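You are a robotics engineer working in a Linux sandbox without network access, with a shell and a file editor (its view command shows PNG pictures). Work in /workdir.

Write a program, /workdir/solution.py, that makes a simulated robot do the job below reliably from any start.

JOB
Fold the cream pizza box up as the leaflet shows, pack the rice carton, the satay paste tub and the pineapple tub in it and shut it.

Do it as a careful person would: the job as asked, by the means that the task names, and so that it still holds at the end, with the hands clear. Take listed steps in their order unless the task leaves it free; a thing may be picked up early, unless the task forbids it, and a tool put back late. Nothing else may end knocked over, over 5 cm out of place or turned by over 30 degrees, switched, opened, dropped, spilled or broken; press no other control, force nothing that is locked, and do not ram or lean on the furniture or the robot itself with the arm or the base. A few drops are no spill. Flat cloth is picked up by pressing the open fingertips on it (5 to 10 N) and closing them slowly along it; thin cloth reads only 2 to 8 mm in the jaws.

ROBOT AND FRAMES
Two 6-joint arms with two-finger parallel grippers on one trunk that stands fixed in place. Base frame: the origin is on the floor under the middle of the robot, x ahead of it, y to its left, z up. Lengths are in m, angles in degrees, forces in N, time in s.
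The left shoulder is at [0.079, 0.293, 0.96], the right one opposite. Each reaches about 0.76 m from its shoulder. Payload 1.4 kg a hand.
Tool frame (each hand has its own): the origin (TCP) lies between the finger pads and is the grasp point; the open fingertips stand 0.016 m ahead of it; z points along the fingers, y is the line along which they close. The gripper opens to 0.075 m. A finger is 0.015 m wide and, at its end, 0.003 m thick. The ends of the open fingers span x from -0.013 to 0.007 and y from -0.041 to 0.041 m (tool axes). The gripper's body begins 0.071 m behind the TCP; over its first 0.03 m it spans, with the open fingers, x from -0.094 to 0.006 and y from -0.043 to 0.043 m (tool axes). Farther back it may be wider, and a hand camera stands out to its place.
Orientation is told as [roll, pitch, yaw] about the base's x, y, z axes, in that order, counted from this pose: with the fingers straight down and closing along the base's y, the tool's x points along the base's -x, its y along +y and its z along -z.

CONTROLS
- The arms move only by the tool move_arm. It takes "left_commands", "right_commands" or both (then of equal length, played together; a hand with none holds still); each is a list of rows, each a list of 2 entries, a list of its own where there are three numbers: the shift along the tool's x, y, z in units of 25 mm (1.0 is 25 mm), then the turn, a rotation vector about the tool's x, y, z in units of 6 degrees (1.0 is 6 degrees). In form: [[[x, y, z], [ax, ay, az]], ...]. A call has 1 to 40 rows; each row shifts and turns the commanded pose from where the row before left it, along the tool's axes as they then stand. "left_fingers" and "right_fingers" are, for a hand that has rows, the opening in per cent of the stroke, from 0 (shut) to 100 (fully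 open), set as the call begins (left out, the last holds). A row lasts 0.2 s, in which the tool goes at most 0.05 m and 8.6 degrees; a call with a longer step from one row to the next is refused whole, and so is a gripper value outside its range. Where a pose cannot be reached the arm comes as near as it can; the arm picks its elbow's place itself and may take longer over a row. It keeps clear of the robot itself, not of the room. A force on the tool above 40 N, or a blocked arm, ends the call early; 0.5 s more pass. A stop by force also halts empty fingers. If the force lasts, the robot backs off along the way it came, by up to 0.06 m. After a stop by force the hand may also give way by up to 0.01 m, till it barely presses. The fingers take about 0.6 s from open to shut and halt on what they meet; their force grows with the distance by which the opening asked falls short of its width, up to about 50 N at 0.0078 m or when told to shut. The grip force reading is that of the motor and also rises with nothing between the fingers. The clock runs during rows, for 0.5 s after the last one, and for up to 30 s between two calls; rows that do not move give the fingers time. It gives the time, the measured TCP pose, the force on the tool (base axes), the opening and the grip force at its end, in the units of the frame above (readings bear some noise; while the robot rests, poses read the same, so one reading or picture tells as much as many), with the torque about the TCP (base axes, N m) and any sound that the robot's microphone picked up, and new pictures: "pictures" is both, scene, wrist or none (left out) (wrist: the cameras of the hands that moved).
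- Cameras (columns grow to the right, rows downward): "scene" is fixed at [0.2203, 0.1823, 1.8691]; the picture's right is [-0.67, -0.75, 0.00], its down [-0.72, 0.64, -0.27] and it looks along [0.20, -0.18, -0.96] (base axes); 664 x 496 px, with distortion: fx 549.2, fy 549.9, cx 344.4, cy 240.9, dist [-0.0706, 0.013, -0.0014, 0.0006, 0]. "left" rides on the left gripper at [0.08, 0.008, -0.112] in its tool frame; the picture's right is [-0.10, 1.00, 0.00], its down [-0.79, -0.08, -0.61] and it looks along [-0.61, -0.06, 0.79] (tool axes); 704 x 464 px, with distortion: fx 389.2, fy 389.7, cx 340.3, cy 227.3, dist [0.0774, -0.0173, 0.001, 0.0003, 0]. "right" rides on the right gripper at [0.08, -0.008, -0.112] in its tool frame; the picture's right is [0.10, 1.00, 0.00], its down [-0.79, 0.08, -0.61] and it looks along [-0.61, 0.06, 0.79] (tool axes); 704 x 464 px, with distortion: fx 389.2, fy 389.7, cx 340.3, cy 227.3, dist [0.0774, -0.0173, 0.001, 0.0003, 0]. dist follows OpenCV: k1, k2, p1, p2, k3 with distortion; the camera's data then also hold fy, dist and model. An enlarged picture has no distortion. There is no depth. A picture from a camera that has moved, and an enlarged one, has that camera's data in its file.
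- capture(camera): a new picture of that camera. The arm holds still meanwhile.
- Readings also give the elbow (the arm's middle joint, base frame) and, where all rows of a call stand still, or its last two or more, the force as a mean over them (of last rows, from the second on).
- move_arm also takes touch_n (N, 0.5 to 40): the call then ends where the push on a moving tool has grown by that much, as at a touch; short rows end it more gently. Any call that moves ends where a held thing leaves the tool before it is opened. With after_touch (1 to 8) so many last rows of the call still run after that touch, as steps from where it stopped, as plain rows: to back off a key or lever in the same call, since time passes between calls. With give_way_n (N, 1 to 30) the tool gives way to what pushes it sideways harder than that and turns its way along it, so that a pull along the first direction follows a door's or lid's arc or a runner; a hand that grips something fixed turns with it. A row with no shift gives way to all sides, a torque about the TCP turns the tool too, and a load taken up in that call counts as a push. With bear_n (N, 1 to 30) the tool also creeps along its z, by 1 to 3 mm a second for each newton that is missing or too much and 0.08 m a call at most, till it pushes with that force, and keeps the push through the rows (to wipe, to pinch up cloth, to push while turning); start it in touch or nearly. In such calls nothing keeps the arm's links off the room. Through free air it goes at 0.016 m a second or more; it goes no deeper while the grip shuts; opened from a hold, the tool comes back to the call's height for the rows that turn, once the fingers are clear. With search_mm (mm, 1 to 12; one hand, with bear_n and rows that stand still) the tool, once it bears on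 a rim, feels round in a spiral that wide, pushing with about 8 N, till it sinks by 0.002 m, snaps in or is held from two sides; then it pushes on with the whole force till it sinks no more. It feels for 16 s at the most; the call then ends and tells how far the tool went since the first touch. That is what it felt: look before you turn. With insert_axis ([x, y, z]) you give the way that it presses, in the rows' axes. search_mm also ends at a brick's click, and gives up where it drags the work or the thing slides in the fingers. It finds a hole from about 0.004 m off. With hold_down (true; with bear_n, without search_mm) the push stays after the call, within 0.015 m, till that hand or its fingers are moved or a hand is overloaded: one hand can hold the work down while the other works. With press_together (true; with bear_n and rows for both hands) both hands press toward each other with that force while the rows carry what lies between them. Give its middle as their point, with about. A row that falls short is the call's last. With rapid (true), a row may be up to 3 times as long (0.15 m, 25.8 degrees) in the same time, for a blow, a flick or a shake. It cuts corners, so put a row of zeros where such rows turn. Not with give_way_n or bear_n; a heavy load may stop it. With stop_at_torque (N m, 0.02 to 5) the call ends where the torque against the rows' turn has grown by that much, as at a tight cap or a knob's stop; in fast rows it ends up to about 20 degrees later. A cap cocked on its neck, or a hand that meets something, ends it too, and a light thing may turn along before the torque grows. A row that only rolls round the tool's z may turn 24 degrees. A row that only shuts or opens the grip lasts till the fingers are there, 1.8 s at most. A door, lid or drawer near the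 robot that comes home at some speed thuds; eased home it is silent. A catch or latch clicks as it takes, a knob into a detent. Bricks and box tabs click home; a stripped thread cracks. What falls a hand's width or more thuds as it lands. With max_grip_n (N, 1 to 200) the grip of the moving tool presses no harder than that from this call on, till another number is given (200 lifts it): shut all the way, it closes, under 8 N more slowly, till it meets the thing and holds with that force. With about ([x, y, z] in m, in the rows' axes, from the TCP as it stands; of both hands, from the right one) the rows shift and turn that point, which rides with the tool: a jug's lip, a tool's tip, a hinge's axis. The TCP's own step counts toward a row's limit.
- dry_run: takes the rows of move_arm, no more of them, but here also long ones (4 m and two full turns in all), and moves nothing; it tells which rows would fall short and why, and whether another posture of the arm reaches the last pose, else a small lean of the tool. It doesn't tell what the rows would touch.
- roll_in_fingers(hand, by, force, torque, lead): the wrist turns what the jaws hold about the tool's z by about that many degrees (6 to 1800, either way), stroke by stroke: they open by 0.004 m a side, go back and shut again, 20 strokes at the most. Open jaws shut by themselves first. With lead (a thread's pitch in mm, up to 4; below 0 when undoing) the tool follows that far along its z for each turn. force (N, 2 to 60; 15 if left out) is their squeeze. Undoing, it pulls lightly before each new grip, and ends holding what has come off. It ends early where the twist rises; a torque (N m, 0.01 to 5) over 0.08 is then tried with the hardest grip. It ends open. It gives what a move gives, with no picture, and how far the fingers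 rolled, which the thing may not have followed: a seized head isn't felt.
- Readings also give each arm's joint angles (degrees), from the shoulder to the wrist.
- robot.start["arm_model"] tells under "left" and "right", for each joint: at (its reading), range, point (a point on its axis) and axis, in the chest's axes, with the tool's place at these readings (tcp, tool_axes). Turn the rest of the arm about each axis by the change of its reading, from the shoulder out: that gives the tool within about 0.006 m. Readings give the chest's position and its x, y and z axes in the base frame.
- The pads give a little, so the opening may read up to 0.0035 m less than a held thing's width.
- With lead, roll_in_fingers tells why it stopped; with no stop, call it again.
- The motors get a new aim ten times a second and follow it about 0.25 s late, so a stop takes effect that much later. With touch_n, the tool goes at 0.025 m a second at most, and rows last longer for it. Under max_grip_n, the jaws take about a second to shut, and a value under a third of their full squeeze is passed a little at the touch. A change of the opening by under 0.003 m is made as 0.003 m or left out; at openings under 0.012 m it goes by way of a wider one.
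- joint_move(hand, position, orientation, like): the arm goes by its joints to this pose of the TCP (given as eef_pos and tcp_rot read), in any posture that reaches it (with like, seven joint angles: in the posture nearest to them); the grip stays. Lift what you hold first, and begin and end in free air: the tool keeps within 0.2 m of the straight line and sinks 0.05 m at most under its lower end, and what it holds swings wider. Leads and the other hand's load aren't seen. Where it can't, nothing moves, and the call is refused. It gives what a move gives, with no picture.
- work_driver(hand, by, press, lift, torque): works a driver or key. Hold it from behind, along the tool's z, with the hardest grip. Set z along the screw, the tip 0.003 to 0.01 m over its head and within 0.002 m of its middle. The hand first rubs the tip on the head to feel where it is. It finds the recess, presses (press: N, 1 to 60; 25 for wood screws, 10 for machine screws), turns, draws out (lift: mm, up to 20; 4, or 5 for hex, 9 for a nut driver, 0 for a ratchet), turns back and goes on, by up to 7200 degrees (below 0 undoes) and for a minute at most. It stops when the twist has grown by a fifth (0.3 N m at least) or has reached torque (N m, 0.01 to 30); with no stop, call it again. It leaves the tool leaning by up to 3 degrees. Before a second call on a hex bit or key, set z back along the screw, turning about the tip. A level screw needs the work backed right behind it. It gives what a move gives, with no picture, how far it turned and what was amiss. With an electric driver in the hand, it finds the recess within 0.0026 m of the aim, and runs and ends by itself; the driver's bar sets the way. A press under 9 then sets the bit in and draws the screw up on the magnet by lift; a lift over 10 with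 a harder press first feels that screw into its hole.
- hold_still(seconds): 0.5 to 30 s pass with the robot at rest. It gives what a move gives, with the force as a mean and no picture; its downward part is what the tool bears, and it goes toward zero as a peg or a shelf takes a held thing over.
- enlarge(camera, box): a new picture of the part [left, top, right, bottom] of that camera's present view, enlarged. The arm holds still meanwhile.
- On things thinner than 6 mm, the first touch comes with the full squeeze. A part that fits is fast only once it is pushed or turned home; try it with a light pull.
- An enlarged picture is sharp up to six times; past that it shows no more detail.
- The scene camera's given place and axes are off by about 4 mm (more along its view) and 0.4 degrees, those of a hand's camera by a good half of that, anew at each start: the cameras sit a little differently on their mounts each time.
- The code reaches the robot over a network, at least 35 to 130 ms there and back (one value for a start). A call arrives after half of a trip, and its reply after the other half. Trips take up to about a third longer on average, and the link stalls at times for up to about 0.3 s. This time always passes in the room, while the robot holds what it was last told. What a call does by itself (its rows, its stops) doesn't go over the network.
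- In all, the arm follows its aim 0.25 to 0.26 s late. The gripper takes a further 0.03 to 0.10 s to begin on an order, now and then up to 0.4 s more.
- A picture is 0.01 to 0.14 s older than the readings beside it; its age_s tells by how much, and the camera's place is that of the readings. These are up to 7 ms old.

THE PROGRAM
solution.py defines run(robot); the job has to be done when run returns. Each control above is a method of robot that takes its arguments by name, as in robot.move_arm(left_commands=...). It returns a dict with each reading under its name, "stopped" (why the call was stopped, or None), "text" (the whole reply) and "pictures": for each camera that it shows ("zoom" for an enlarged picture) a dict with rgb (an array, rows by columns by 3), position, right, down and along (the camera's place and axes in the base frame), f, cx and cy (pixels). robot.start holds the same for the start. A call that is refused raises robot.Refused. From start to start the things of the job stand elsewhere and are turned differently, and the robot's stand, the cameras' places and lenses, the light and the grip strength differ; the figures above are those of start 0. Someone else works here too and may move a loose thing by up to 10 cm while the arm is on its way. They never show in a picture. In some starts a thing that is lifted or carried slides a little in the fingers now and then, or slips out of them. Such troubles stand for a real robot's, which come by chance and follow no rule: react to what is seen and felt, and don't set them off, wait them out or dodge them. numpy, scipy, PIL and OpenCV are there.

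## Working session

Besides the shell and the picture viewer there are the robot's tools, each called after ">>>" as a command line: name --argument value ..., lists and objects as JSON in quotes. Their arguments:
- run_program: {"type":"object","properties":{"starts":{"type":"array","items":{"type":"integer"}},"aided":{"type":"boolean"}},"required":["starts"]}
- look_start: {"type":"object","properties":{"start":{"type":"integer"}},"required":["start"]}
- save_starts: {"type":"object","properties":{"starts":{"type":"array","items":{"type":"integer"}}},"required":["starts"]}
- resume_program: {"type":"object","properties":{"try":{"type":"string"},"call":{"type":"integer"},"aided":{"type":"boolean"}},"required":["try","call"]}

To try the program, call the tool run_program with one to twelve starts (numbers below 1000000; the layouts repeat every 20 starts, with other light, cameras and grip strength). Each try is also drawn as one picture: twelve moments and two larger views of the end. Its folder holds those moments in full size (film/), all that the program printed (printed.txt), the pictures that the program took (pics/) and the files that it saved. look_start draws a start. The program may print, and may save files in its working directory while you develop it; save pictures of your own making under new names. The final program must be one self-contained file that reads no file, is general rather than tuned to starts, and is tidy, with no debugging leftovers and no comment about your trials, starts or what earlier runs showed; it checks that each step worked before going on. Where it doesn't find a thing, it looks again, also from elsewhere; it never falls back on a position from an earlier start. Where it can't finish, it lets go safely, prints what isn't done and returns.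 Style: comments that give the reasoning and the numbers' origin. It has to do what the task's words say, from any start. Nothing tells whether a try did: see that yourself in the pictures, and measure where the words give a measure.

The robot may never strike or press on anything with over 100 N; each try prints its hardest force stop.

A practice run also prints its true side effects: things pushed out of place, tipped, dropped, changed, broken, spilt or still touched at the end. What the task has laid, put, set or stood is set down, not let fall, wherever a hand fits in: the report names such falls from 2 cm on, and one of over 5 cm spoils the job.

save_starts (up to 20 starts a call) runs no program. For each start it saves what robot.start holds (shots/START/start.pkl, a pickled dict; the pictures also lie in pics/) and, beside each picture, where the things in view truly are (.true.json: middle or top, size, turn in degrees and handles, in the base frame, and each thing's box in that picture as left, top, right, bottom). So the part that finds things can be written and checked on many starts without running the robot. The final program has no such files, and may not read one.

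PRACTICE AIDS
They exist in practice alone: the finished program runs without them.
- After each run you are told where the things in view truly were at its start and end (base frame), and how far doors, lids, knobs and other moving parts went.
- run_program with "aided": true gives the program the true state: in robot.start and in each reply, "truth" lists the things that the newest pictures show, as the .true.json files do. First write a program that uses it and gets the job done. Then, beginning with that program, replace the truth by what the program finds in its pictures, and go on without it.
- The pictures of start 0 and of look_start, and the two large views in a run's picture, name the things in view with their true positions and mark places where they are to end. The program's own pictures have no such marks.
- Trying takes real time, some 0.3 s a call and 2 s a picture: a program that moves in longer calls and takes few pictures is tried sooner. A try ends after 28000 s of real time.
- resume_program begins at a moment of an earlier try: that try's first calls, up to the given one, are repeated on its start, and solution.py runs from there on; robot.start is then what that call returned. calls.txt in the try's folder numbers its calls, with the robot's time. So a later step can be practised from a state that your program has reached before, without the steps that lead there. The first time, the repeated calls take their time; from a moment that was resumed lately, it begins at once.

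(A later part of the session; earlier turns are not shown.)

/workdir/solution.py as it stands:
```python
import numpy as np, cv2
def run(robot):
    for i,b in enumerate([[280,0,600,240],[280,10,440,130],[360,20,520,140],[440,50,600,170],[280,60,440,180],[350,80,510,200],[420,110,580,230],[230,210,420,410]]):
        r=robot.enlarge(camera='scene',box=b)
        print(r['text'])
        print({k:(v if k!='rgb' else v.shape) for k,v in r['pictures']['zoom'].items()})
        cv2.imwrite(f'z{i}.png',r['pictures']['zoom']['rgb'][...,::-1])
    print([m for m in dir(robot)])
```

>>> run_program --starts '[14]' --aided true

```text
start 14: the program ran to its end; ended at 1 s after 8 calls; force stops 0; side effects: none; picture: runs/002_start14/film.png
truly, at the start (base frame, m): cream pizza box middle [0.385, 0.036, 0.742], turned -4.0 degrees; rice carton middle [0.541, -0.269, 0.764], turned -99.0 degrees; cream pizza box inside top [0.385, 0.038, 0.743], turned -4.0 degrees; satay paste tub middle [0.37, -0.243, 0.765], turned -99.0 degrees; pineapple tub middle [0.454, -0.256, 0.765], turned -99.0 degrees; cream pizza box left side middle [0.281, 0.043, 0.742], turned to -0.0 degrees (shut 90.0, open 0.0); cream pizza box left back ear middle [0.288, 0.151, 0.742], turned to -0.0 degrees (shut 90.0, open 0.0); rice kit board middle [0.454, -0.256, 0.744], turned -99.0 degrees; cream pizza box back wall middle [0.392, 0.145, 0.742], turned to -0.0 degrees (shut 90.0, open 0.0); cream pizza box inner wall middle [0.374, -0.124, 0.742], turned to 0.0 degrees (shut 90.0, open 0.0); cream pizza box wall top middle [0.376, -0.099, 0.742], turned to 0.0 degrees (shut 90.0, open 0.0); cream pizza box left front ear middle [0.274, -0.069, 0.742], turned to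 -0.0 degrees (shut 90.0, open 0.0); cream pizza box front wall middle [0.377, -0.073, 0.742], turned to -0.0 degrees (shut 90.0, open 0.0); cream pizza box right side middle [0.489, 0.029, 0.742], turned to -0.0 degrees (shut 90.0, open 0.0); cream pizza box left lid wing middle [0.305, 0.258, 0.741], turned to 0.0 degrees (shut 90.0, open 0.0); cream pizza box right back ear middle [0.496, 0.137, 0.742], turned to -0.0 degrees (shut 90.0, open 0.0)
truly, at the end (base frame, m): cream pizza box middle [0.385, 0.036, 0.742], turned -4.0 degrees; rice carton middle [0.541, -0.269, 0.764], turned -99.0 degrees; cream pizza box inside top [0.385, 0.038, 0.743], turned -4.0 degrees; satay paste tub middle [0.37, -0.243, 0.765], turned -99.0 degrees; pineapple tub middle [0.454, -0.256, 0.765], turned -99.0 degrees; cream pizza box left side middle [0.281, 0.043, 0.742], turned to -0.0 degrees (shut 90.0, open 0.0); cream pizza box left back ear middle [0.288, 0.151, 0.742], turned to -0.0 degrees (shut 90.0, open 0.0); rice kit board middle [0.454, -0.256, 0.744], turned -99.0 degrees; cream pizza box back wall middle [0.392, 0.145, 0.742], turned to -0.0 degrees (shut 90.0, open 0.0); cream pizza box inner wall middle [0.374, -0.124, 0.742], turned to 0.0 degrees (shut 90.0, open 0.0); cream pizza box wall top middle [0.376, -0.099, 0.742], turned to 0.0 degrees (shut 90.0, open 0.0); cream pizza box left front ear middle [0.274, -0.069, 0.742], turned to -0.0 degrees (shut 90.0, open 0.0); cream pizza box front wall middle [0.377, -0.073, 0.742], turned to -0.0 degrees (shut 90.0, open 0.0); cream pizza box right side middle [0.489, 0.029, 0.742], turned to -0.0 degrees (shut 90.0, open 0.0); cream pizza box left lid wing middle [0.305, 0.258, 0.741], turned to 0.0 degrees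 (shut 90.0, open 0.0); cream pizza box right back ear middle [0.496, 0.137, 0.742], turned to -0.0 degrees (shut 90.0, open 0.0)
truly, parts that move: cream pizza box left side turns from 90 (shut) to 0 (open) degrees: -0 at the start, -0 to -0 on the way, -0 at the end; cream pizza box left back ear turns from 90 (shut) to 0 (open) degrees: -0 at the start, -0 to -0 on the way, -0 at the end; cream pizza box back wall turns from 90 (shut) to 0 (open) degrees: -0 at the start, -0 to -0 on the way, -0 at the end; cream pizza box inner wall turns from 90 (shut) to 0 (open) degrees: 0 at the start, 0 to 0 on the way, 0 at the end; cream pizza box wall top turns from 90 (shut) to 0 (open) degrees: 0 at the start, 0 to 0 on the way, 0 at the end; cream pizza box left front ear turns from 90 (shut) to 0 (open) degrees: -0 at the start, -0 to -0 on the way, -0 at the end; cream pizza box front wall turns from 90 (shut) to 0 (open) degrees: -0 at the start, -0 to -0 on the way, -0 at the end; cream pizza box right side turns from 90 (shut) to 0 (open) degrees: -0 at the start, -0 to -0 on the way, -0 at the end
t': array([ 0.5394, -0.8421,  0.    ]), 'down': array([-0.7887, -0.5052, -0.3503]), 'along': array([ 0.295 ,  0.189 , -0.9366]), 'f': 2612.3, 'cx': 267.7, 'cy': 951.4, 'age_s': 0.079, 'rgb': (498, 664, 3)}
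4.07 times; it has an f, cx and cy of its own
{'position': array([ 0.1932, -0.192 ,  1.7185]), 'right': array([ 0.5394, -0.8421,  0.    ]), 'down': array([-0.7887, -0.5052, -0.3503]), 'along': array([ 0.295 ,  0.189 , -0.9366]), 'f': 2601.3, 'cx': -61.8, 'cy': 908.7, 'age_s': 0.097, 'rgb': (498, 664, 3)}
4.05 times; it has an f, cx and cy of its own
{'position': array([ 0.1932, -0.192 ,  1.7185]), 'right': array([ 0.5394, -0.8421,  0.    ]), 'down': array([-0.7887, -0.5052, -0.3503]), 'along': array([ 0.295 ,  0.189 , -0.9366]), 'f': 2588.6, 'cx': -388.4, 'cy': 784.6, 'age_s': 0.081, 'rgb': (498, 664, 3)}
4.12 times; it has an f, cx and cy of its own
{'position': array([ 0.1932, -0.192 ,  1.7185]), 'right': array([ 0.5394, -0.8421,  0.    ]), 'down': array([-0.7887, -0.5052, -0.3503]), 'along': array([ 0.295 ,  0.189 , -0.9366]), 'f': 2632.7, 'cx': 267.3, 'cy': 748.7, 'age_s': 0.088, 'rgb': (498, 664, 3)}
4.11 times; it has an f, cx and cy of its own
{'position': array([ 0.1932, -0.192 ,  1.7185]), 'right': array([ 0.5394, -0.8421,  0.    ]), 'down': array([-0.7887, -0.5052, -0.3503]), 'along': array([ 0.295 ,  0.189 , -0.9366]), 'f': 2628.5, 'cx': -23.0, 'cy': 666.1, 'age_s': 0.105, 'rgb': (498, 664, 3)}
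4.08 times; it has an f, cx and cy of its own
{'position': array([ 0.1932, -0.192 ,  1.7185]), 'right': array([ 0.5394, -0.8421,  0.    ]), 'down': array([-0.7887, -0.5052, -0.3503]), 'along': array([ 0.295 ,  0.189 , -0.9366]), 'f': 2609.1, 'cx': -309.2, 'cy': 540.8, 'age_s': 0.079, 'rgb': (498, 664, 3)}
2.47 times; it has an f, cx and cy of its own
{'position': array([ 0.1932, -0.192 ,  1.7185]), 'right': array([ 0.5394, -0.8421,  0.    ]), 'down': array([-0.7887, -0.5052, -0.3503]), 'along': array([ 0.295 ,  0.189 , -0.9366]), 'f': 1580.3, 'cx': 380.4, 'cy': 76.4, 'age_s': 0.087, 'rgb': (498, 664, 3)}
['Refused', '__class__', '__delattr__', '__dict__', '__dir__', '__doc__', '__eq__', '__firstlineno__', '__format__', '__ge__', '__getattr__', '__getattribute__', '__getstate__', '__gt__', '__hash__', '__init__', '__init_subclass__', '__le__', '__lt__', '__module__', '__ne__', '__new__', '__reduce__', '__reduce_ex__', '__repr__', '__setattr__', '__sizeof__', '__static_attributes__', '__str__', '__subclasshook__', '__weakref__', '_answer', '_n', 'start']
```

```bash
cd /workdir; ls -R runs/002_start14; cd runs/002_start14; python3 -c "
import cv2,numpy as np
ims=[cv2.resize(cv2.imread(f'z{i}.png'),(664,498)) for i in range(1,7)]
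cv2.imwrite('/workdir/v/leaf.png',np.vstack([np.hstack(ims[:3]),np.hstack(ims[3:])]))"
```

```text
runs/002_start14:
calls.txt
film
film.png
pics
printed.txt
solution.py
z0.png
z1.png
z2.png
z3.png
z4.png
z5.png
z6.png
z7.png

runs/002_start14/film:
00_0s.png
01_0s.png
02_0s.png
03_0s.png
04_0s.png
05_0s.png
06_1s.png
07_1s.png
08_1s.png
09_1s.png
10_1s.png
11_1s.png

runs/002_start14/pics:
000_left.json
000_left.png
000_right.json
000_right.png
000_scene.json
000_scene.png
001_zoom.json
001_zoom.png
002_zoom.json
002_zoom.png
003_zoom.json
003_zoom.png
004_zoom.json
004_zoom.png
005_zoom.json
005_zoom.png
006_zoom.json
006_zoom.png
007_zoom.json
007_zoom.png
008_zoom.json
008_zoom.png
```

View /workdir/v/leaf.png

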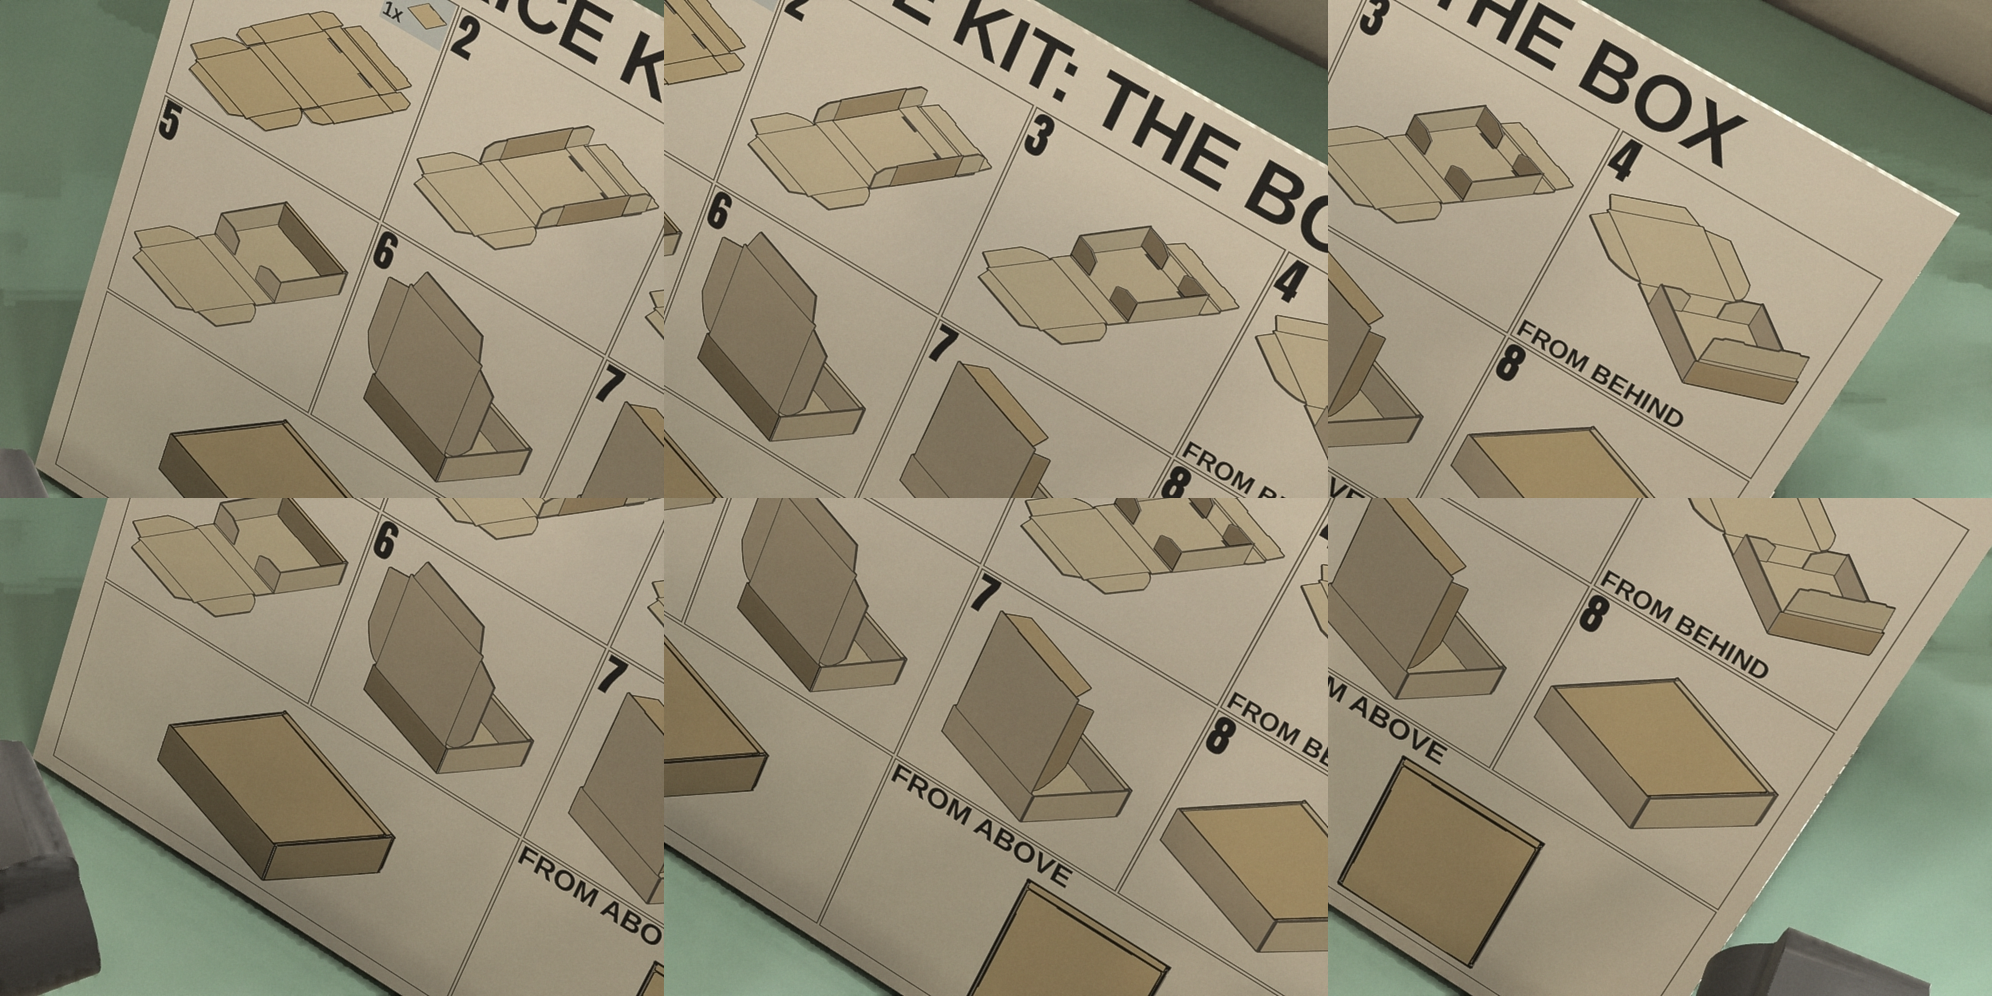

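View /workdir/runs/002_start14/z7.png

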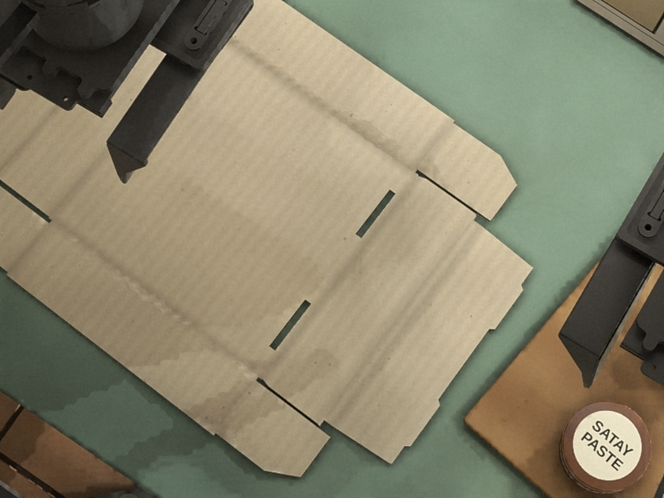

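```bash
cd /workdir; python3 -c "
import json,pickle,numpy as np
from collections import defaultdict
D=defaultdict(lambda: defaultdict(list))
for i in range(20):
    T={}
    for n in ['scene','left','right']:
        for t in json.load(open(f'shots/{i}/pics/000_{n}.true.json'))['things']: T[t['name']]=t
    b=T['cream pizza box']; c=np.array(b['centre']); a=np.radians(b['yaw'])
    if 'cream pizza box lid' in T:
        d=np.array(T['cream pizza box lid']['centre'])-np.array(T['cream pizza box inner wall']['centre'] if 'cream pizza box inner wall' in T else c); a=np.arctan2(-d[0],d[1])
    else: continue
    R=np.array([[np.cos(a),-np.sin(a),0],[np.sin(a),np.cos(a),0],[0,0,1]])
    for k,t in T.items():
        if 'pivot' in t:
            D[k]['c'].append((np.array(t['centre'])-c)@R); D[k]['p'].append((np.array(t['pivot'])-c)@R); D[k]['ax'].append(np.array(t['axis'])@R)
            if 'handles' in t: D[k]['h'].append((np.array(t['handles'][0])-c)@R)
np.set_printoptions(precision=1,suppress=True)
for k,v in D.items():
    print(k,len(v['c']),{a:np.mean(b,0)*(1000 if a!='ax' else 1) for a,b in v.items()})
"; cat runs/002_start14/calls.txt; which gcc g++ cc clang; python3 -V; python3 -c "import matplotlib" 
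```

```text
cream pizza box left side 7 {'c': array([-103.9,    0.1,    0. ]), 'p': array([-81.4,  -0.2,   0. ]), 'ax': array([-0.,  1.,  0.])}
cream pizza box left front ear 7 {'c': array([-103.8, -111.7,    0. ]), 'p': array([-104.4,  -83.3,    0. ]), 'ax': array([-1., -0.,  0.]), 'h': array([ -94.6, -134.2,    0. ])}
cream pizza box left back ear 7 {'c': array([-104. ,  108.7,    0. ]), 'p': array([-104.7,   83.1,    0. ]), 'ax': array([1., 0., 0.]), 'h': array([-94.8, 127.6,   0. ])}
cream pizza box front wall 7 {'c': array([  -0.1, -109.3,    0. ]), 'p': array([  0.1, -86.6,   0. ]), 'ax': array([-1., -0.,  0.])}
cream pizza box back wall 7 {'c': array([ -0.1, 109.2,   0. ]), 'p': array([ 0. , 86.7,  0. ]), 'ax': array([1., 0., 0.])}
cream pizza box wall top 6 {'c': array([   0.5, -135.1,    0. ]), 'p': array([  -0. , -131.5,    0. ]), 'ax': array([-1., -0.,  0.])}
cream pizza box left lid wing 7 {'c': array([-94.4, 216. ,  -1. ]), 'p': array([-77.1, 213.4,  -1. ]), 'ax': array([-0.,  1.,  0.]), 'h': array([-106. ,  226.2,   -1. ])}
cream pizza box inner wall 5 {'c': array([   0.1, -160.8,    0. ]), 'p': array([   0.2, -138.4,    0. ]), 'ax': array([-1., -0.,  0.]), 'h': array([   0.1, -174.7,   -1. ])}
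cream pizza box lid 7 {'c': array([  0.1, 213.1,  -1. ]), 'p': array([ -0.1, 131.5,  -1. ]), 'ax': array([1., 0., 0.])}
cream pizza box right side 3 {'c': array([104.2,   0.4,   0. ]), 'p': array([81.5,  0.4,  0. ]), 'ax': array([ 0., -1.,  0.])}
cream pizza box right front ear 1 {'c': array([ 104.2, -112. ,    0. ]), 'p': array([104.9, -82.9,   0. ]), 'ax': array([-1.,  0.,  0.]), 'h': array([ 100.2, -133.7,    0. ])}
cream pizza box lid flap 2 {'c': array([  0. , 312.9,  -1. ]), 'p': array([ -0.5, 294.6,  -1. ]), 'ax': array([ 1., -0.,  0.]), 'h': array([ -0. , 323.5,  -1. ])}
cream pizza box right back ear 4 {'c': array([104. , 108.8,   0. ]), 'p': array([104.8,  83.2,   0. ]), 'ax': array([1., 0., 0.]), 'h': array([ 99.7, 127.8,   0. ])}
cream pizza box right lid wing 2 {'c': array([ 94.2, 216.4,  -1. ]), 'p': array([ 76.7, 213.5,  -1. ]), 'ax': array([-0., -1.,  0.]), 'h': array([105.8, 226.9,  -1. ])}
1 0.1 s enlarge
2 0.2 s enlarge
3 0.4 s enlarge
4 0.6 s enlarge
5 0.7 s enlarge
6 0.8 s enlarge
7 1.0 s enlarge
8 1.1 s enlarge
Python 3.13.15which: no gcc in (/usr/local/sbin:/usr/local/bin:/usr/sbin:/usr/bin:/sbin:/bin)
which: no g++ in (/usr/local/sbin:/usr/local/bin:/usr/sbin:/usr/bin:/sbin:/bin)
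which: no cc in (/usr/local/sbin:/usr/local/bin:/usr/sbin:/usr/bin:/sbin:/bin)
which: no clang in (/usr/local/sbin:/usr/local/bin:/usr/sbin:/usr/bin:/sbin:/bin)
Traceback (most recent call last):
  File "<string>", line 1, in <module>
    import matplotlib
ModuleNotFoundError: No module named 'matplotlib'
```

View /workdir/runs/002_start14/film.png

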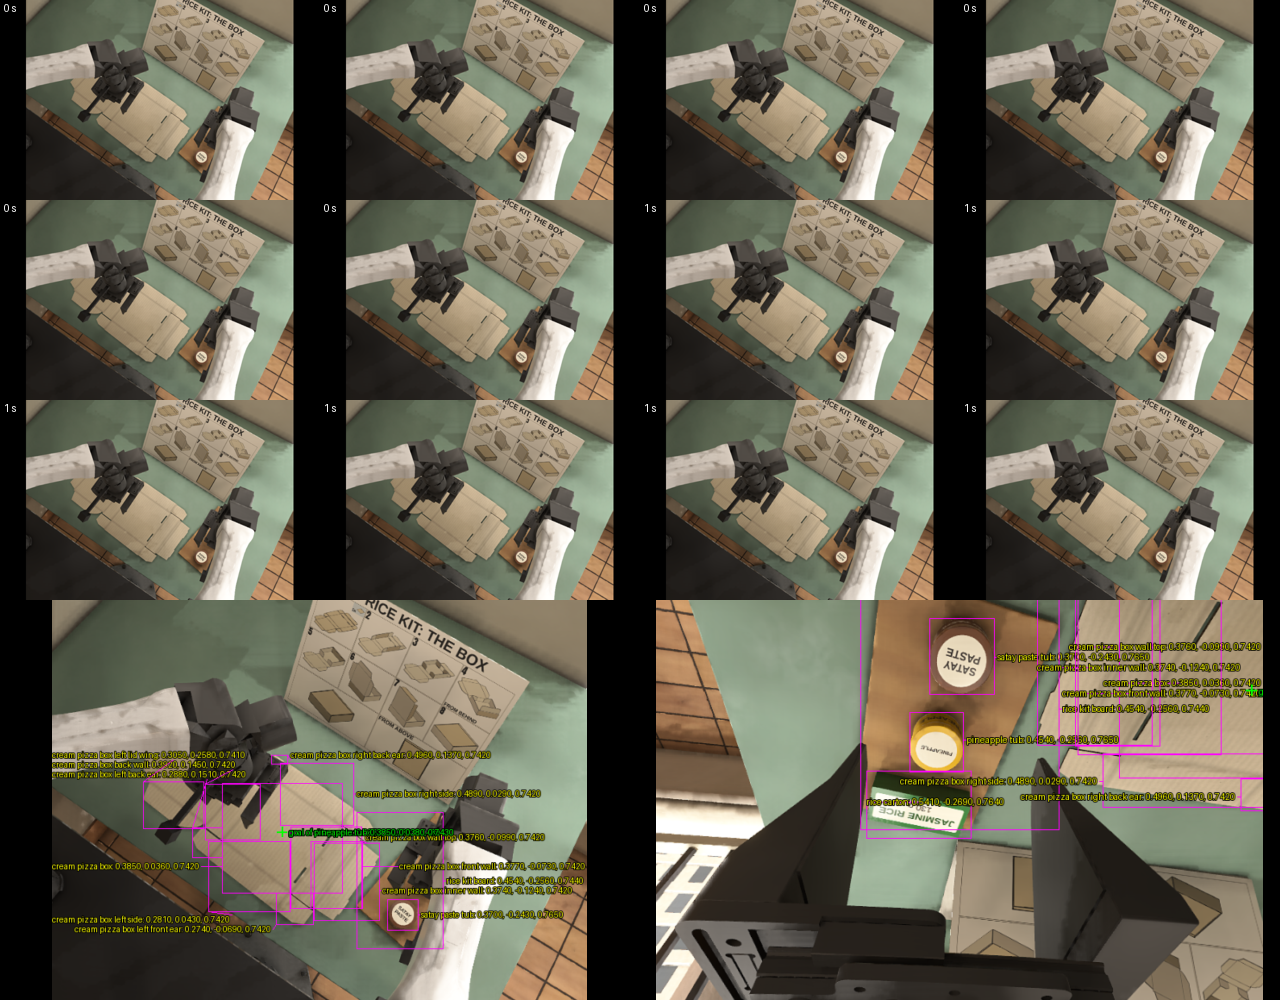

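```bash
mkdir -p /workdir/dev; cd /workdir; cat > dev/base.py <<'E'
import numpy as np, cv2, pickle
from scipy.spatial.transform import Rotation as Rot
np.set_printoptions(precision=4,suppress=True,linewidth=200)
R0=np.diag([-1.,1,-1])
def rpy(r,p,y): return Rot.from_euler('xyz',[r,p,y],degrees=True).as_matrix()@R0
def to_rpy(R): return Rot.from_matrix(R@R0).as_euler('xyz',degrees=True)
def rv(axis,deg): 
    a=np.array(axis,float); return Rot.from_rotvec(a/np.linalg.norm(a)*np.radians(deg)).as_matrix()
def ang(A,B): return np.degrees(Rot.from_matrix(A.T@B).magnitude())
A=np.array
class Bot:
    def __init__(s,robot,cmd=None):
        s.r=robot; s.last=robot.start; s.n=0; s.T={}
        s.cmd=cmd or {h:s.pose(h) for h in ('left','right')}
        s.note(robot.start)
    def note(s,r):
        t=r.get('truth')
        if t:
            if isinstance(t,dict): t=t['things']
            s.new=[]
            for x in t:
                n=x['name'].replace('cream pizza ','');n=n.replace('box ','') if n!='box' else n
                s.T[n]=x; s.new.append(n)
    def pose(s,h): return A(s.last[h+'_eef_pos']),rpy(*s.last[h+'_tcp_rot'])
    def rows(s,h,way):
        p,R=s.cmd[h]; out=[]
        for q,Q in way:
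            out.append([list(R.T@(q-p)/0.025),list(np.degrees(Rot.from_matrix(R.T@Q).as_rotvec())/6)]); p,R=q,Q
        return out
    def line(s,a,b,step=0.03,dang=7,n=None):
        (p,R),(q,Q)=a,b
        n=n or max(1,int(np.ceil(max(np.linalg.norm(q-p)/step,ang(R,Q)/dang))))
        w=Rot.from_matrix(R.T@Q).as_rotvec()
        return [(p+(q-p)*k/n,R@Rot.from_rotvec(w*k/n).as_matrix()) for k in range(1,n+1)]
    def play(s,ways,fingers={},**kw):
        n=max(len(w) for w in ways.values())
        ways={h:w+[w[-1]]*(n-len(w)) for h,w in ways.items()}
        for i in range(0,n,40):
            a={h+'_commands':s.rows(h,w[i:i+40]) for h,w in ways.items()}
            for h,f in fingers.items(): a[h+'_fingers']=f
            k=dict(kw)
            if i+40<n: k.pop('pictures',None)
            s.last=s.r.move_arm(**a,**k); s.note(s.last)
            for h,w in ways.items(): s.cmd[h]=w[i:i+40][-1]
            if s.last['stopped']:
                print('STOP',s.last['stopped'])
                for h in ways: s.cmd[h]=s.pose(h)
                break
        return s.last
    def go(s,h,p,R=None,f=None,step=0.03,**kw):
        R=s.cmd[h][1] if R is None else R
        return s.play({h:s.line(s.cmd[h],(A(p,float),R),step)},{} if f is None else {h:f},**kw)
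    def show(s,h,tag=''):
        p,R=s.pose(h); c,C=s.cmd[h]
        print(tag,h,'t',s.last['t'],'pos',p,'err mm',np.round((p-c)*1000,1),'rot err',np.round(np.degrees(Rot.from_matrix(R@C.T).as_rotvec()),1),'F',s.last[h+'_ft_force'],'gap',s.last[h+'_finger_gap'],'q',s.last[h+'_joint angles'])
    def save(s,name,pic):
        cv2.imwrite(name+'.png',pic['rgb'][...,::-1]); pickle.dump(pic,open(name+'.pkl','wb'))
    def snap(s,cam,name=None):
        r=s.r.capture(camera=cam); s.note(r); pic=r['pictures'][cam]
        if name: s.save(name,pic)
        return pic
    def zoom(s,P,rad,name=None,cam='scene'):
        c=s.r.start['pictures'][cam] if cam=='scene' and 'scene' in s.r.start['pictures'] else s.snap(cam)
        uv=project(c,A([P],float))[0]; d=np.linalg.norm(A(P)-c['position']); w=rad*c['f']/d; H,W=c['rgb'].shape[:2]
        b=[max(0,uv[0]-w*W/H),max(0,uv[1]-w),min(W,uv[0]+w*W/H),min(H,uv[1]+w)]
        r=s.r.enlarge(camera=cam,box=[int(x) for x in b]); s.note(r); pic=r['pictures']['zoom']
        if name: s.save(name,pic)
        return pic
    def angles(s,tag=''):
        b=s.T['box']
        print(tag,'box',b['centre'],b['yaw'],b['tilt'],{k:v['now'] for k,v in s.T.items() if 'now' in v and k in s.new})
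def project(c,P):
    X=(P-c['position'])@A([c['right'],c['down'],c['along']]).T
    x,y=X[...,0]/X[...,2],X[...,1]/X[...,2]
    if 'dist' in c:
        k1,k2,p1,p2,k3=c['dist']; r=x*x+y*y; g=1+k1*r+k2*r*r+k3*r**3
        x,y=x*g+2*p1*x*y+p2*(r+2*x*x),y*g+p1*(r+2*y*y)+2*p2*x*y
    return np.stack([c['f']*x+c['cx'],c.get('fy',c['f'])*y+c['cy']],-1)
E
cat > dev/e1.py <<'E'
def run(robot):
    b=Bot(robot)
    print(robot.start['truth'] if not isinstance(robot.start['truth'],list) else robot.start['truth'][:2])
    c=A(b.T['box']['centre']); a=np.radians(b.T['box']['yaw']); ey=A([-np.sin(a),np.cos(a),0])
    b.go('left',[0.25,0.45,1.0],rpy(0,0,0)); b.show('left')
    print(b.last['text'])
    for k in range(3):
        b.go('left',[0.25,0.45,1.0]); b.show('left')
    for k,y in enumerate([-0.11,0.02,0.15,0.27]):
        b.zoom(c+ey*y,0.15,f'b{k}')
    # show the right hand to the scene camera
    for k,(R,f) in enumerate([(rpy(0,-90,0),100),(rpy(90,0,-90)@np.eye(3),100),(rpy(0,-90,0)@rv([0,0,1],90),100),(rpy(0,-90,0),0)]):
        if k==1: continue
        b.go('right',[0.55,-0.1,1.2],R,f); b.show('right')
        b.zoom(A([0.50,-0.1,1.2]),0.11,f'g{k}')
E
cat dev/base.py dev/e1.py > solution.py
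```

```text
(no output)
```

>>> run_program --starts '[15]' --aided true

```text
start 15: the program ran to its end; ended at 17 s after 14 calls; force stops 0; side effects: none; picture: runs/003_start15/film.png
truly, at the start (base frame, m): cream pizza box middle [0.535, 0.075, 0.742], turned 31.0 degrees; rice carton middle [0.565, -0.296, 0.764], turned -117.0 degrees; cream pizza box inside top [0.534, 0.077, 0.743], turned 31.0 degrees; satay paste tub middle [0.411, -0.217, 0.765], turned -117.0 degrees; pineapple tub middle [0.487, -0.256, 0.765], turned -117.0 degrees; cream pizza box left back ear middle [0.39, 0.114, 0.742], turned to -0.0 degrees (shut 90.0, open 0.0); cream pizza box left side middle [0.446, 0.021, 0.742], turned to -0.0 degrees (shut 90.0, open 0.0); cream pizza box left lid wing middle [0.342, 0.21, 0.741], turned to 0.0 degrees (shut 90.0, open 0.0); cream pizza box back wall middle [0.478, 0.168, 0.742], turned to -0.0 degrees (shut 90.0, open 0.0); cream pizza box lid middle [0.424, 0.257, 0.741], turned to 0.0 degrees (shut 90.0, open 0.0); cream pizza box left front ear middle [0.505, -0.074, 0.742], turned to -0.0 degrees (shut 90.0, open 0.0); cream pizza box lid flap middle [0.372, 0.342, 0.741], turned to -0.0 degrees (shut 90.0, open 0.0); cream pizza box front wall middle [0.592, -0.018, 0.742], turned to -0.0 degrees (shut 90.0, open 0.0); cream pizza box right back ear middle [0.567, 0.222, 0.742], turned to -0.0 degrees (shut 90.0, open 0.0); cream pizza box wall top middle [0.606, -0.04, 0.742], turned to 0.0 degrees (shut 90.0, open 0.0); cream pizza box right lid wing middle [0.502, 0.309, 0.741], turned to 0.0 degrees (shut 90.0, open 0.0)
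truly, at the end (base frame, m): cream pizza box middle [0.535, 0.075, 0.742], turned 31.0 degrees; rice carton middle [0.565, -0.296, 0.764], turned -117.0 degrees; cream pizza box inside top [0.534, 0.077, 0.743], turned 31.0 degrees; satay paste tub middle [0.411, -0.217, 0.765], turned -117.0 degrees; pineapple tub middle [0.487, -0.256, 0.765], turned -117.0 degrees; cream pizza box lid flap middle [0.372, 0.342, 0.741], turned to -0.0 degrees (shut 90.0, open 0.0); cream pizza box left lid wing middle [0.342, 0.21, 0.741], turned to 0.0 degrees (shut 90.0, open 0.0); cream pizza box lid middle [0.424, 0.257, 0.741], turned to 0.0 degrees (shut 90.0, open 0.0); cream pizza box right lid wing middle [0.502, 0.309, 0.741], turned to 0.0 degrees (shut 90.0, open 0.0); cream pizza box back wall middle [0.478, 0.168, 0.742], turned to -0.0 degrees (shut 90.0, open 0.0)
truly, parts that move: cream pizza box left back ear turns from 90 (shut) to 0 (open) degrees: -0 at the start, -0 to -0 on the way, -0 at the end; cream pizza box left side turns from 90 (shut) to 0 (open) degrees: -0 at the start, -0 to -0 on the way, -0 at the end; cream pizza box left lid wing turns from 90 (shut) to 0 (open) degrees: 0 at the start, 0 to 0 on the way, 0 at the end; cream pizza box back wall turns from 90 (shut) to 0 (open) degrees: -0 at the start, -0 to -0 on the way, -0 at the end; cream pizza box lid turns from 90 (shut) to 0 (open) degrees: 0 at the start, 0 to 0 on the way, 0 at the end; cream pizza box left front ear turns from 90 (shut) to 0 (open) degrees: -0 at the start, -0 to -0 on the way, -0 at the end; cream pizza box lid flap turns from 90 (shut) to 0 (open) degrees: -0 at the start, -0 to -0 on the way, -0 at the end; cream pizza box front wall turns from 90 (shut)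 to 0 (open) degrees: -0 at the start, -0 to -0 on the way, -0 at the end
[{'name': 'cream pizza box', 'centre': [0.535, 0.075, 0.742], 'size': [0.163, 0.173, 0.003], 'yaw': 31.0, 'tilt': 0, 'foot_top_z': [0.74, 0.743]}, {'name': 'rice carton', 'centre': [0.565, -0.296, 0.764], 'size': [0.11, 0.05, 0.03], 'yaw': -117.0, 'tilt': 0, 'foot_top_z': [0.749, 0.779]}]
 left t 3.4 pos [0.2458 0.4518 0.999 ] err mm [-4.2  1.8 -1. ] rot err [0.6 0.3 0.2] F [-0.5, -1.1, -0.6] gap 0.075 q [-33.0, 0.8, 0.0, 99.5, 79.7, 90.7, -32.9]
t: 3.4
left_eef_pos: [0.2458, 0.4518, 0.999]
left_tcp_rot: [0.6, 0.3, 0.2]
left_ft_force: [-0.5, -1.1, -0.6]
left_moment: [0.09, -0.03, 0.06]
left_finger_gap: 0.075
left_grip_force: 0.0
left_joint angles: [-33.0, 0.8, 0.0, 99.5, 79.7, 90.7, -32.9]
left_elbow: [0.08, 0.3131, 1.2239]
right_eef_pos: [0.2318, -0.4955, 1.0236]
right_tcp_rot: [-0.8, -0.3, -0.1]
right_ft_force: [-0.6, 0.1, -0.8]
right_moment: [0.02, 0.02, 0.0]
right_finger_gap: 0.075
right_grip_force: 0.1
right_joint angles: [-41.9, 4.1, 0.0, 90.3, 84.8, 90.5, -41.8]
right_elbow: [0.0889, -0.326, 1.2229]
left joints allow a turn about the tool's z of: [80.0, -160.0]
chest position: [-0.0001, 0.0, 0.9601]
chest axes: [[1.0, 0.0, 0.0], [0.0, 1.0, 0.0], [0.0, 0.0, 1.0]]
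 left t 4.1 pos [0.2466 0.4519 0.9992] err mm [-3.4  1.9 -0.8] rot err [0.7 0.2 0.2] F [0.4, 0.2, -1.1] gap 0.075 q [-33.0, 0.8, 0.0, 99.5, 79.5, 90.7, -32.8]
 left t 4.9 pos [0.2466 0.4519 0.9992] err mm [-3.4  1.9 -0.8] rot err [0.7 0.2 0.2] F [0.2, -0.2, -0.3] gap 0.075 q [-33.0, 0.8, 0.0, 99.5, 79.5, 90.7, -32.8]
 left t 5.6 pos [0.2466 0.452  0.9992] err mm [-3.4  2.  -0.8] rot err [0.7 0.2 0.2] F [-0.1, -0.4, -0.9] gap 0.075 q [-33.0, 0.8, 0.0, 99.5, 79.5, 90.7, -32.8]
 right t 10.0 pos [ 0.5496 -0.1007  1.2018] err mm [-0.4 -0.7  1.8] rot err [0.  0.5 0.3] F [-2.4, -1.0, -1.4] gap 0.075 q [31.5, 7.6, 0.0, 90.3, -7.3, 121.2, 0.3]
 right t 13.2 pos [ 0.55   -0.0985  1.1985] err mm [ 0.   1.5 -1.5] rot err [-0.5  0.1 -0. ] F [1.6, 0.2, -0.1] gap 0.075 q [26.0, 3.3, 0.0, 106.0, -19.1, 116.0, 89.6]
 right t 16.5 pos [ 0.5498 -0.1006  1.2003] err mm [-0.2 -0.6  0.3] rot err [ 0.5 -0.2  0.2] F [-0.9, -0.1, -0.1] gap 0.0 q [31.6, 7.4, 0.0, 91.3, -9.0, 121.5, 0.4]
```

```bash
cd /workdir; cat > dev/rect.py <<'E'
import sys; sys.path.insert(0,'/workdir/dev')
from base import *
d='/workdir/runs/003_start15/'
c=A([0.535,0.075,0.743]); a=np.radians(31.3); ex=A([np.cos(a),np.sin(a),0]); ey=A([-np.sin(a),np.cos(a),0])
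S=3.5
ys=np.arange(-200,345,1/S); xs=np.arange(140,-140,-1/S)
Y,X=np.meshgrid(ys,xs)
P=c+X[...,None]*ex/1000+Y[...,None]*ey/1000
out=np.zeros(X.shape+(3,),np.uint8); cen=[-110,20,150,270]
near=np.argmin(abs(Y[...,None]-A(cen)),-1)
for k in range(4):
    p=pickle.load(open(d+f'b{k}.pkl','rb')); uv=project(p,P).astype(np.float32)
    im=cv2.remap(p['rgb'][...,::-1].copy(),uv[...,0],uv[...,1],cv2.INTER_CUBIC)
    out[near==k]=im[near==k]
for v in range(-200,345,20):
    u=int((v+200)*S); cv2.line(out,(u,0),(u,12),(0,0,255)); cv2.putText(out,str(v),(u-12,28),0,0.45,(255,255,255))
for v in range(-120,140,20):
    u=int((140-v)*S); cv2.line(out,(0,u),(12,u),(0,0,255)); cv2.putText(out,str(v),(14,u+4),0,0.45,(255,255,255))
cv2.imwrite('/workdir/v/blank.png',out)
ims=[cv2.resize(cv2.imread(d+f'g{i}.png'),(664,498)) for i in (0,2,3)]
cv2.imwrite('/workdir/v/g.png',np.hstack(ims))
E
python3 dev/rect.py
```

```text
(no output)
```

View /workdir/v/blank.png

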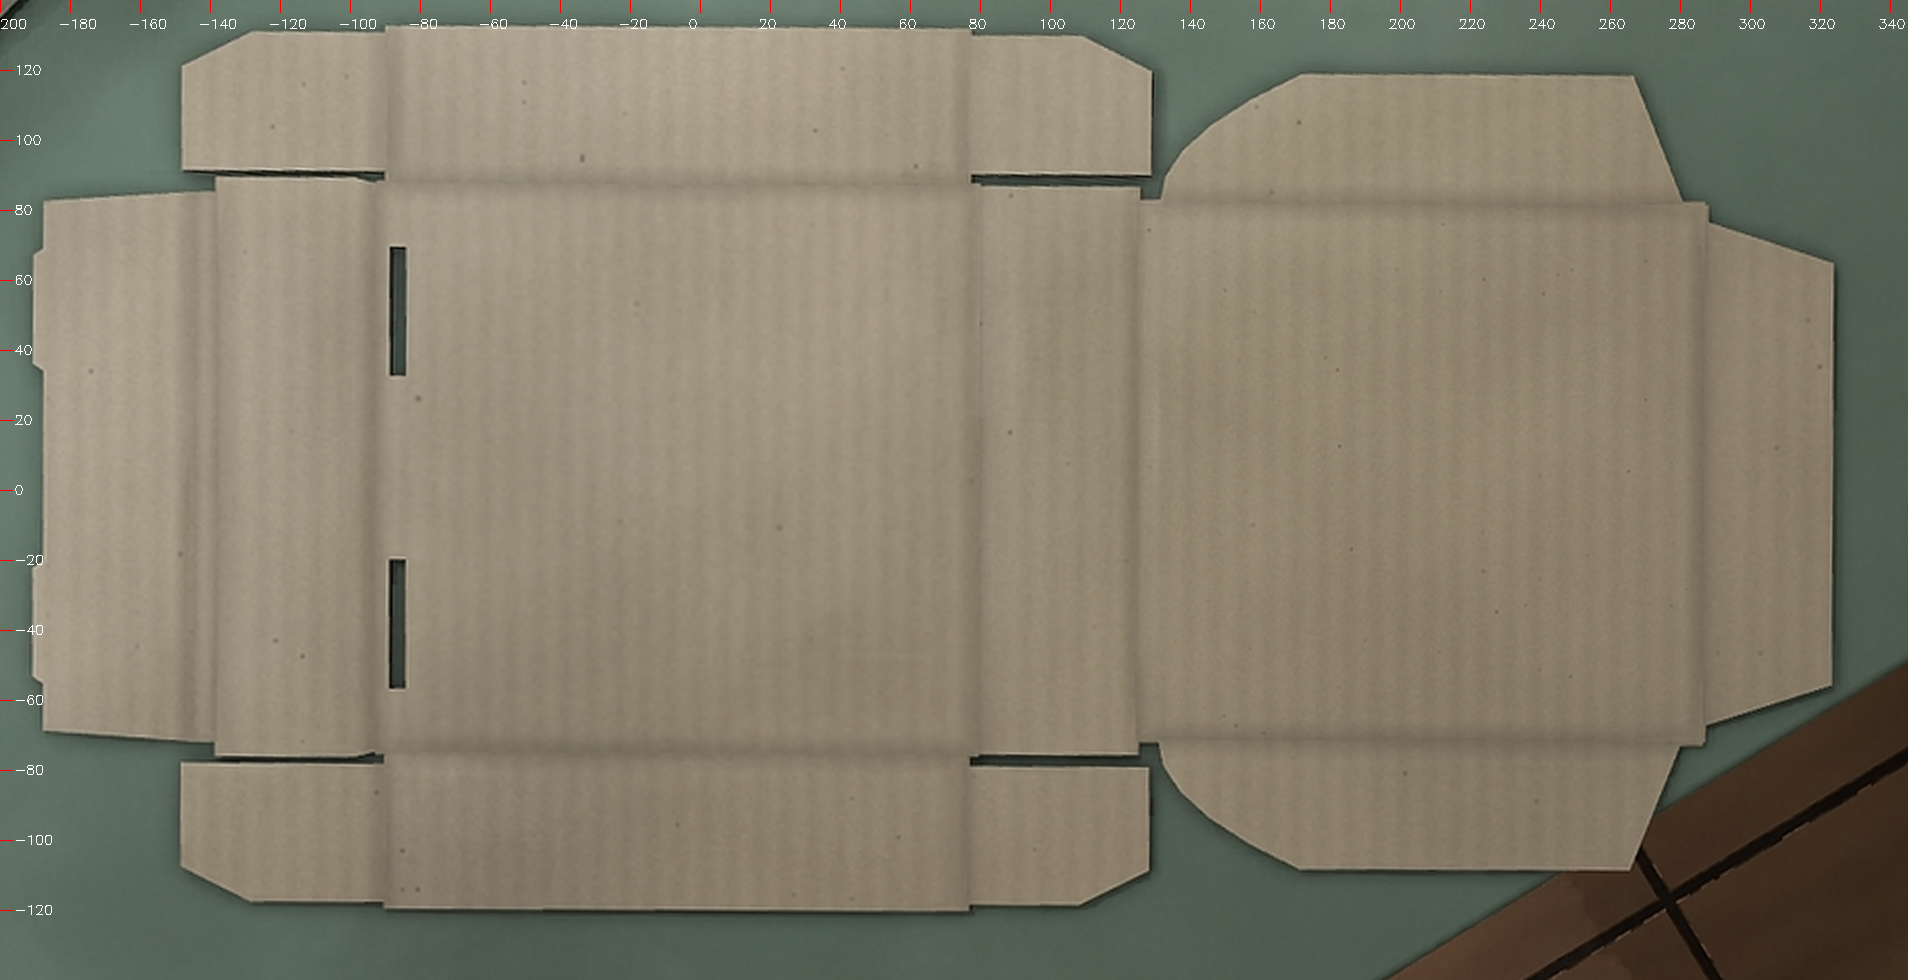

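View /workdir/v/g.png

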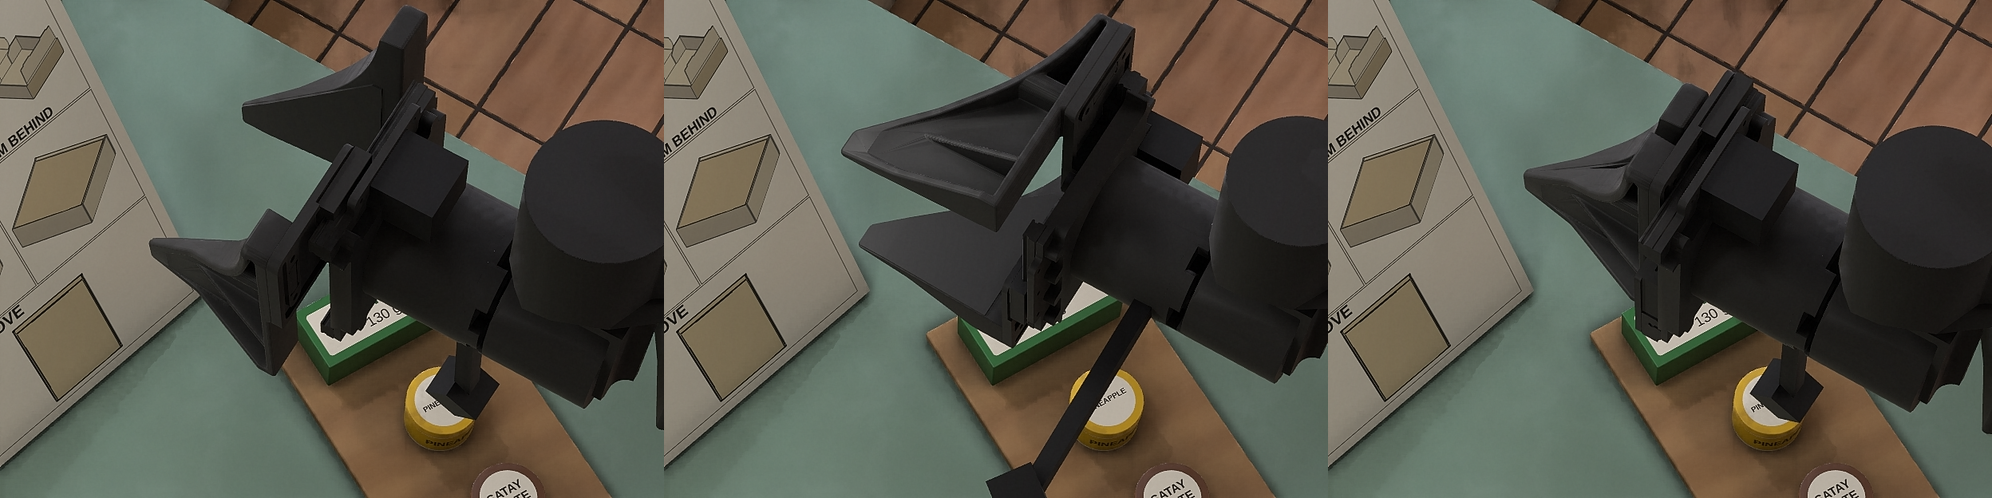

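```bash
cd /workdir; cat > dev/rect2.py <<'E'
import sys; sys.path.insert(0,'/workdir/dev')
from base import *
d='/workdir/runs/003_start15/'
def rect(p,o,eu,ev,us,vs,S=4):
    U,V=np.meshgrid(np.arange(us[0],us[1],1/S),np.arange(vs[0],vs[1],1/S))
    uv=project(p,o+U[...,None]*eu/1000+V[...,None]*ev/1000).astype(np.float32)
    out=cv2.remap(p['rgb'][...,::-1].copy(),uv[...,0],uv[...,1],cv2.INTER_CUBIC)
    out=np.clip(out*2.0,0,255).astype(np.uint8)
    for v in range(us[0],us[1],20):
        u=int((v-us[0])*S); cv2.line(out,(u,0),(u,out.shape[0]),(0,0,255)); cv2.putText(out,str(v),(u-12,28),0,0.45,(255,255,255))
    for v in range(vs[0],vs[1],20):
        u=int((v-vs[0])*S); cv2.line(out,(0,u),(out.shape[1],u),(0,0,255)); cv2.putText(out,str(v),(14,u+4),0,0.45,(255,255,255))
    return out
p=pickle.load(open(d+'g2.pkl','rb')); R=rpy(0,-90,0)@rv([0,0,1],90); print(R)
o=A([0.55,-0.0985,1.1985])
a=rect(p,o+A([0,0,0.040]),R[:,2],R[:,0],(-120,40),(-120,60))
p=pickle.load(open(d+'g0.pkl','rb')); R=rpy(0,-90,0); print(R)
b=rect(p,A([0.5496,-0.1007,1.2018]),R[:,2],R[:,1],(-120,40),(-80,100))
p=pickle.load(open(d+'g3.pkl','rb')); R=rpy(0,-90,0); print(R)
c=rect(p,A([0.5496,-0.1007,1.2018]),R[:,2],R[:,1],(-120,40),(-80,100))
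cv2.imwrite('/workdir/v/g.png',np.hstack([a,b,c]))
E
python3 dev/rect2.py
```

```text
[[-0.  0.  1.]
 [ 1.  0.  0.]
 [-0.  1. -0.]]
[[-0.  0.  1.]
 [ 0.  1.  0.]
 [-1.  0. -0.]]
[[-0.  0.  1.]
 [ 0.  1.  0.]
 [-1.  0. -0.]]
```

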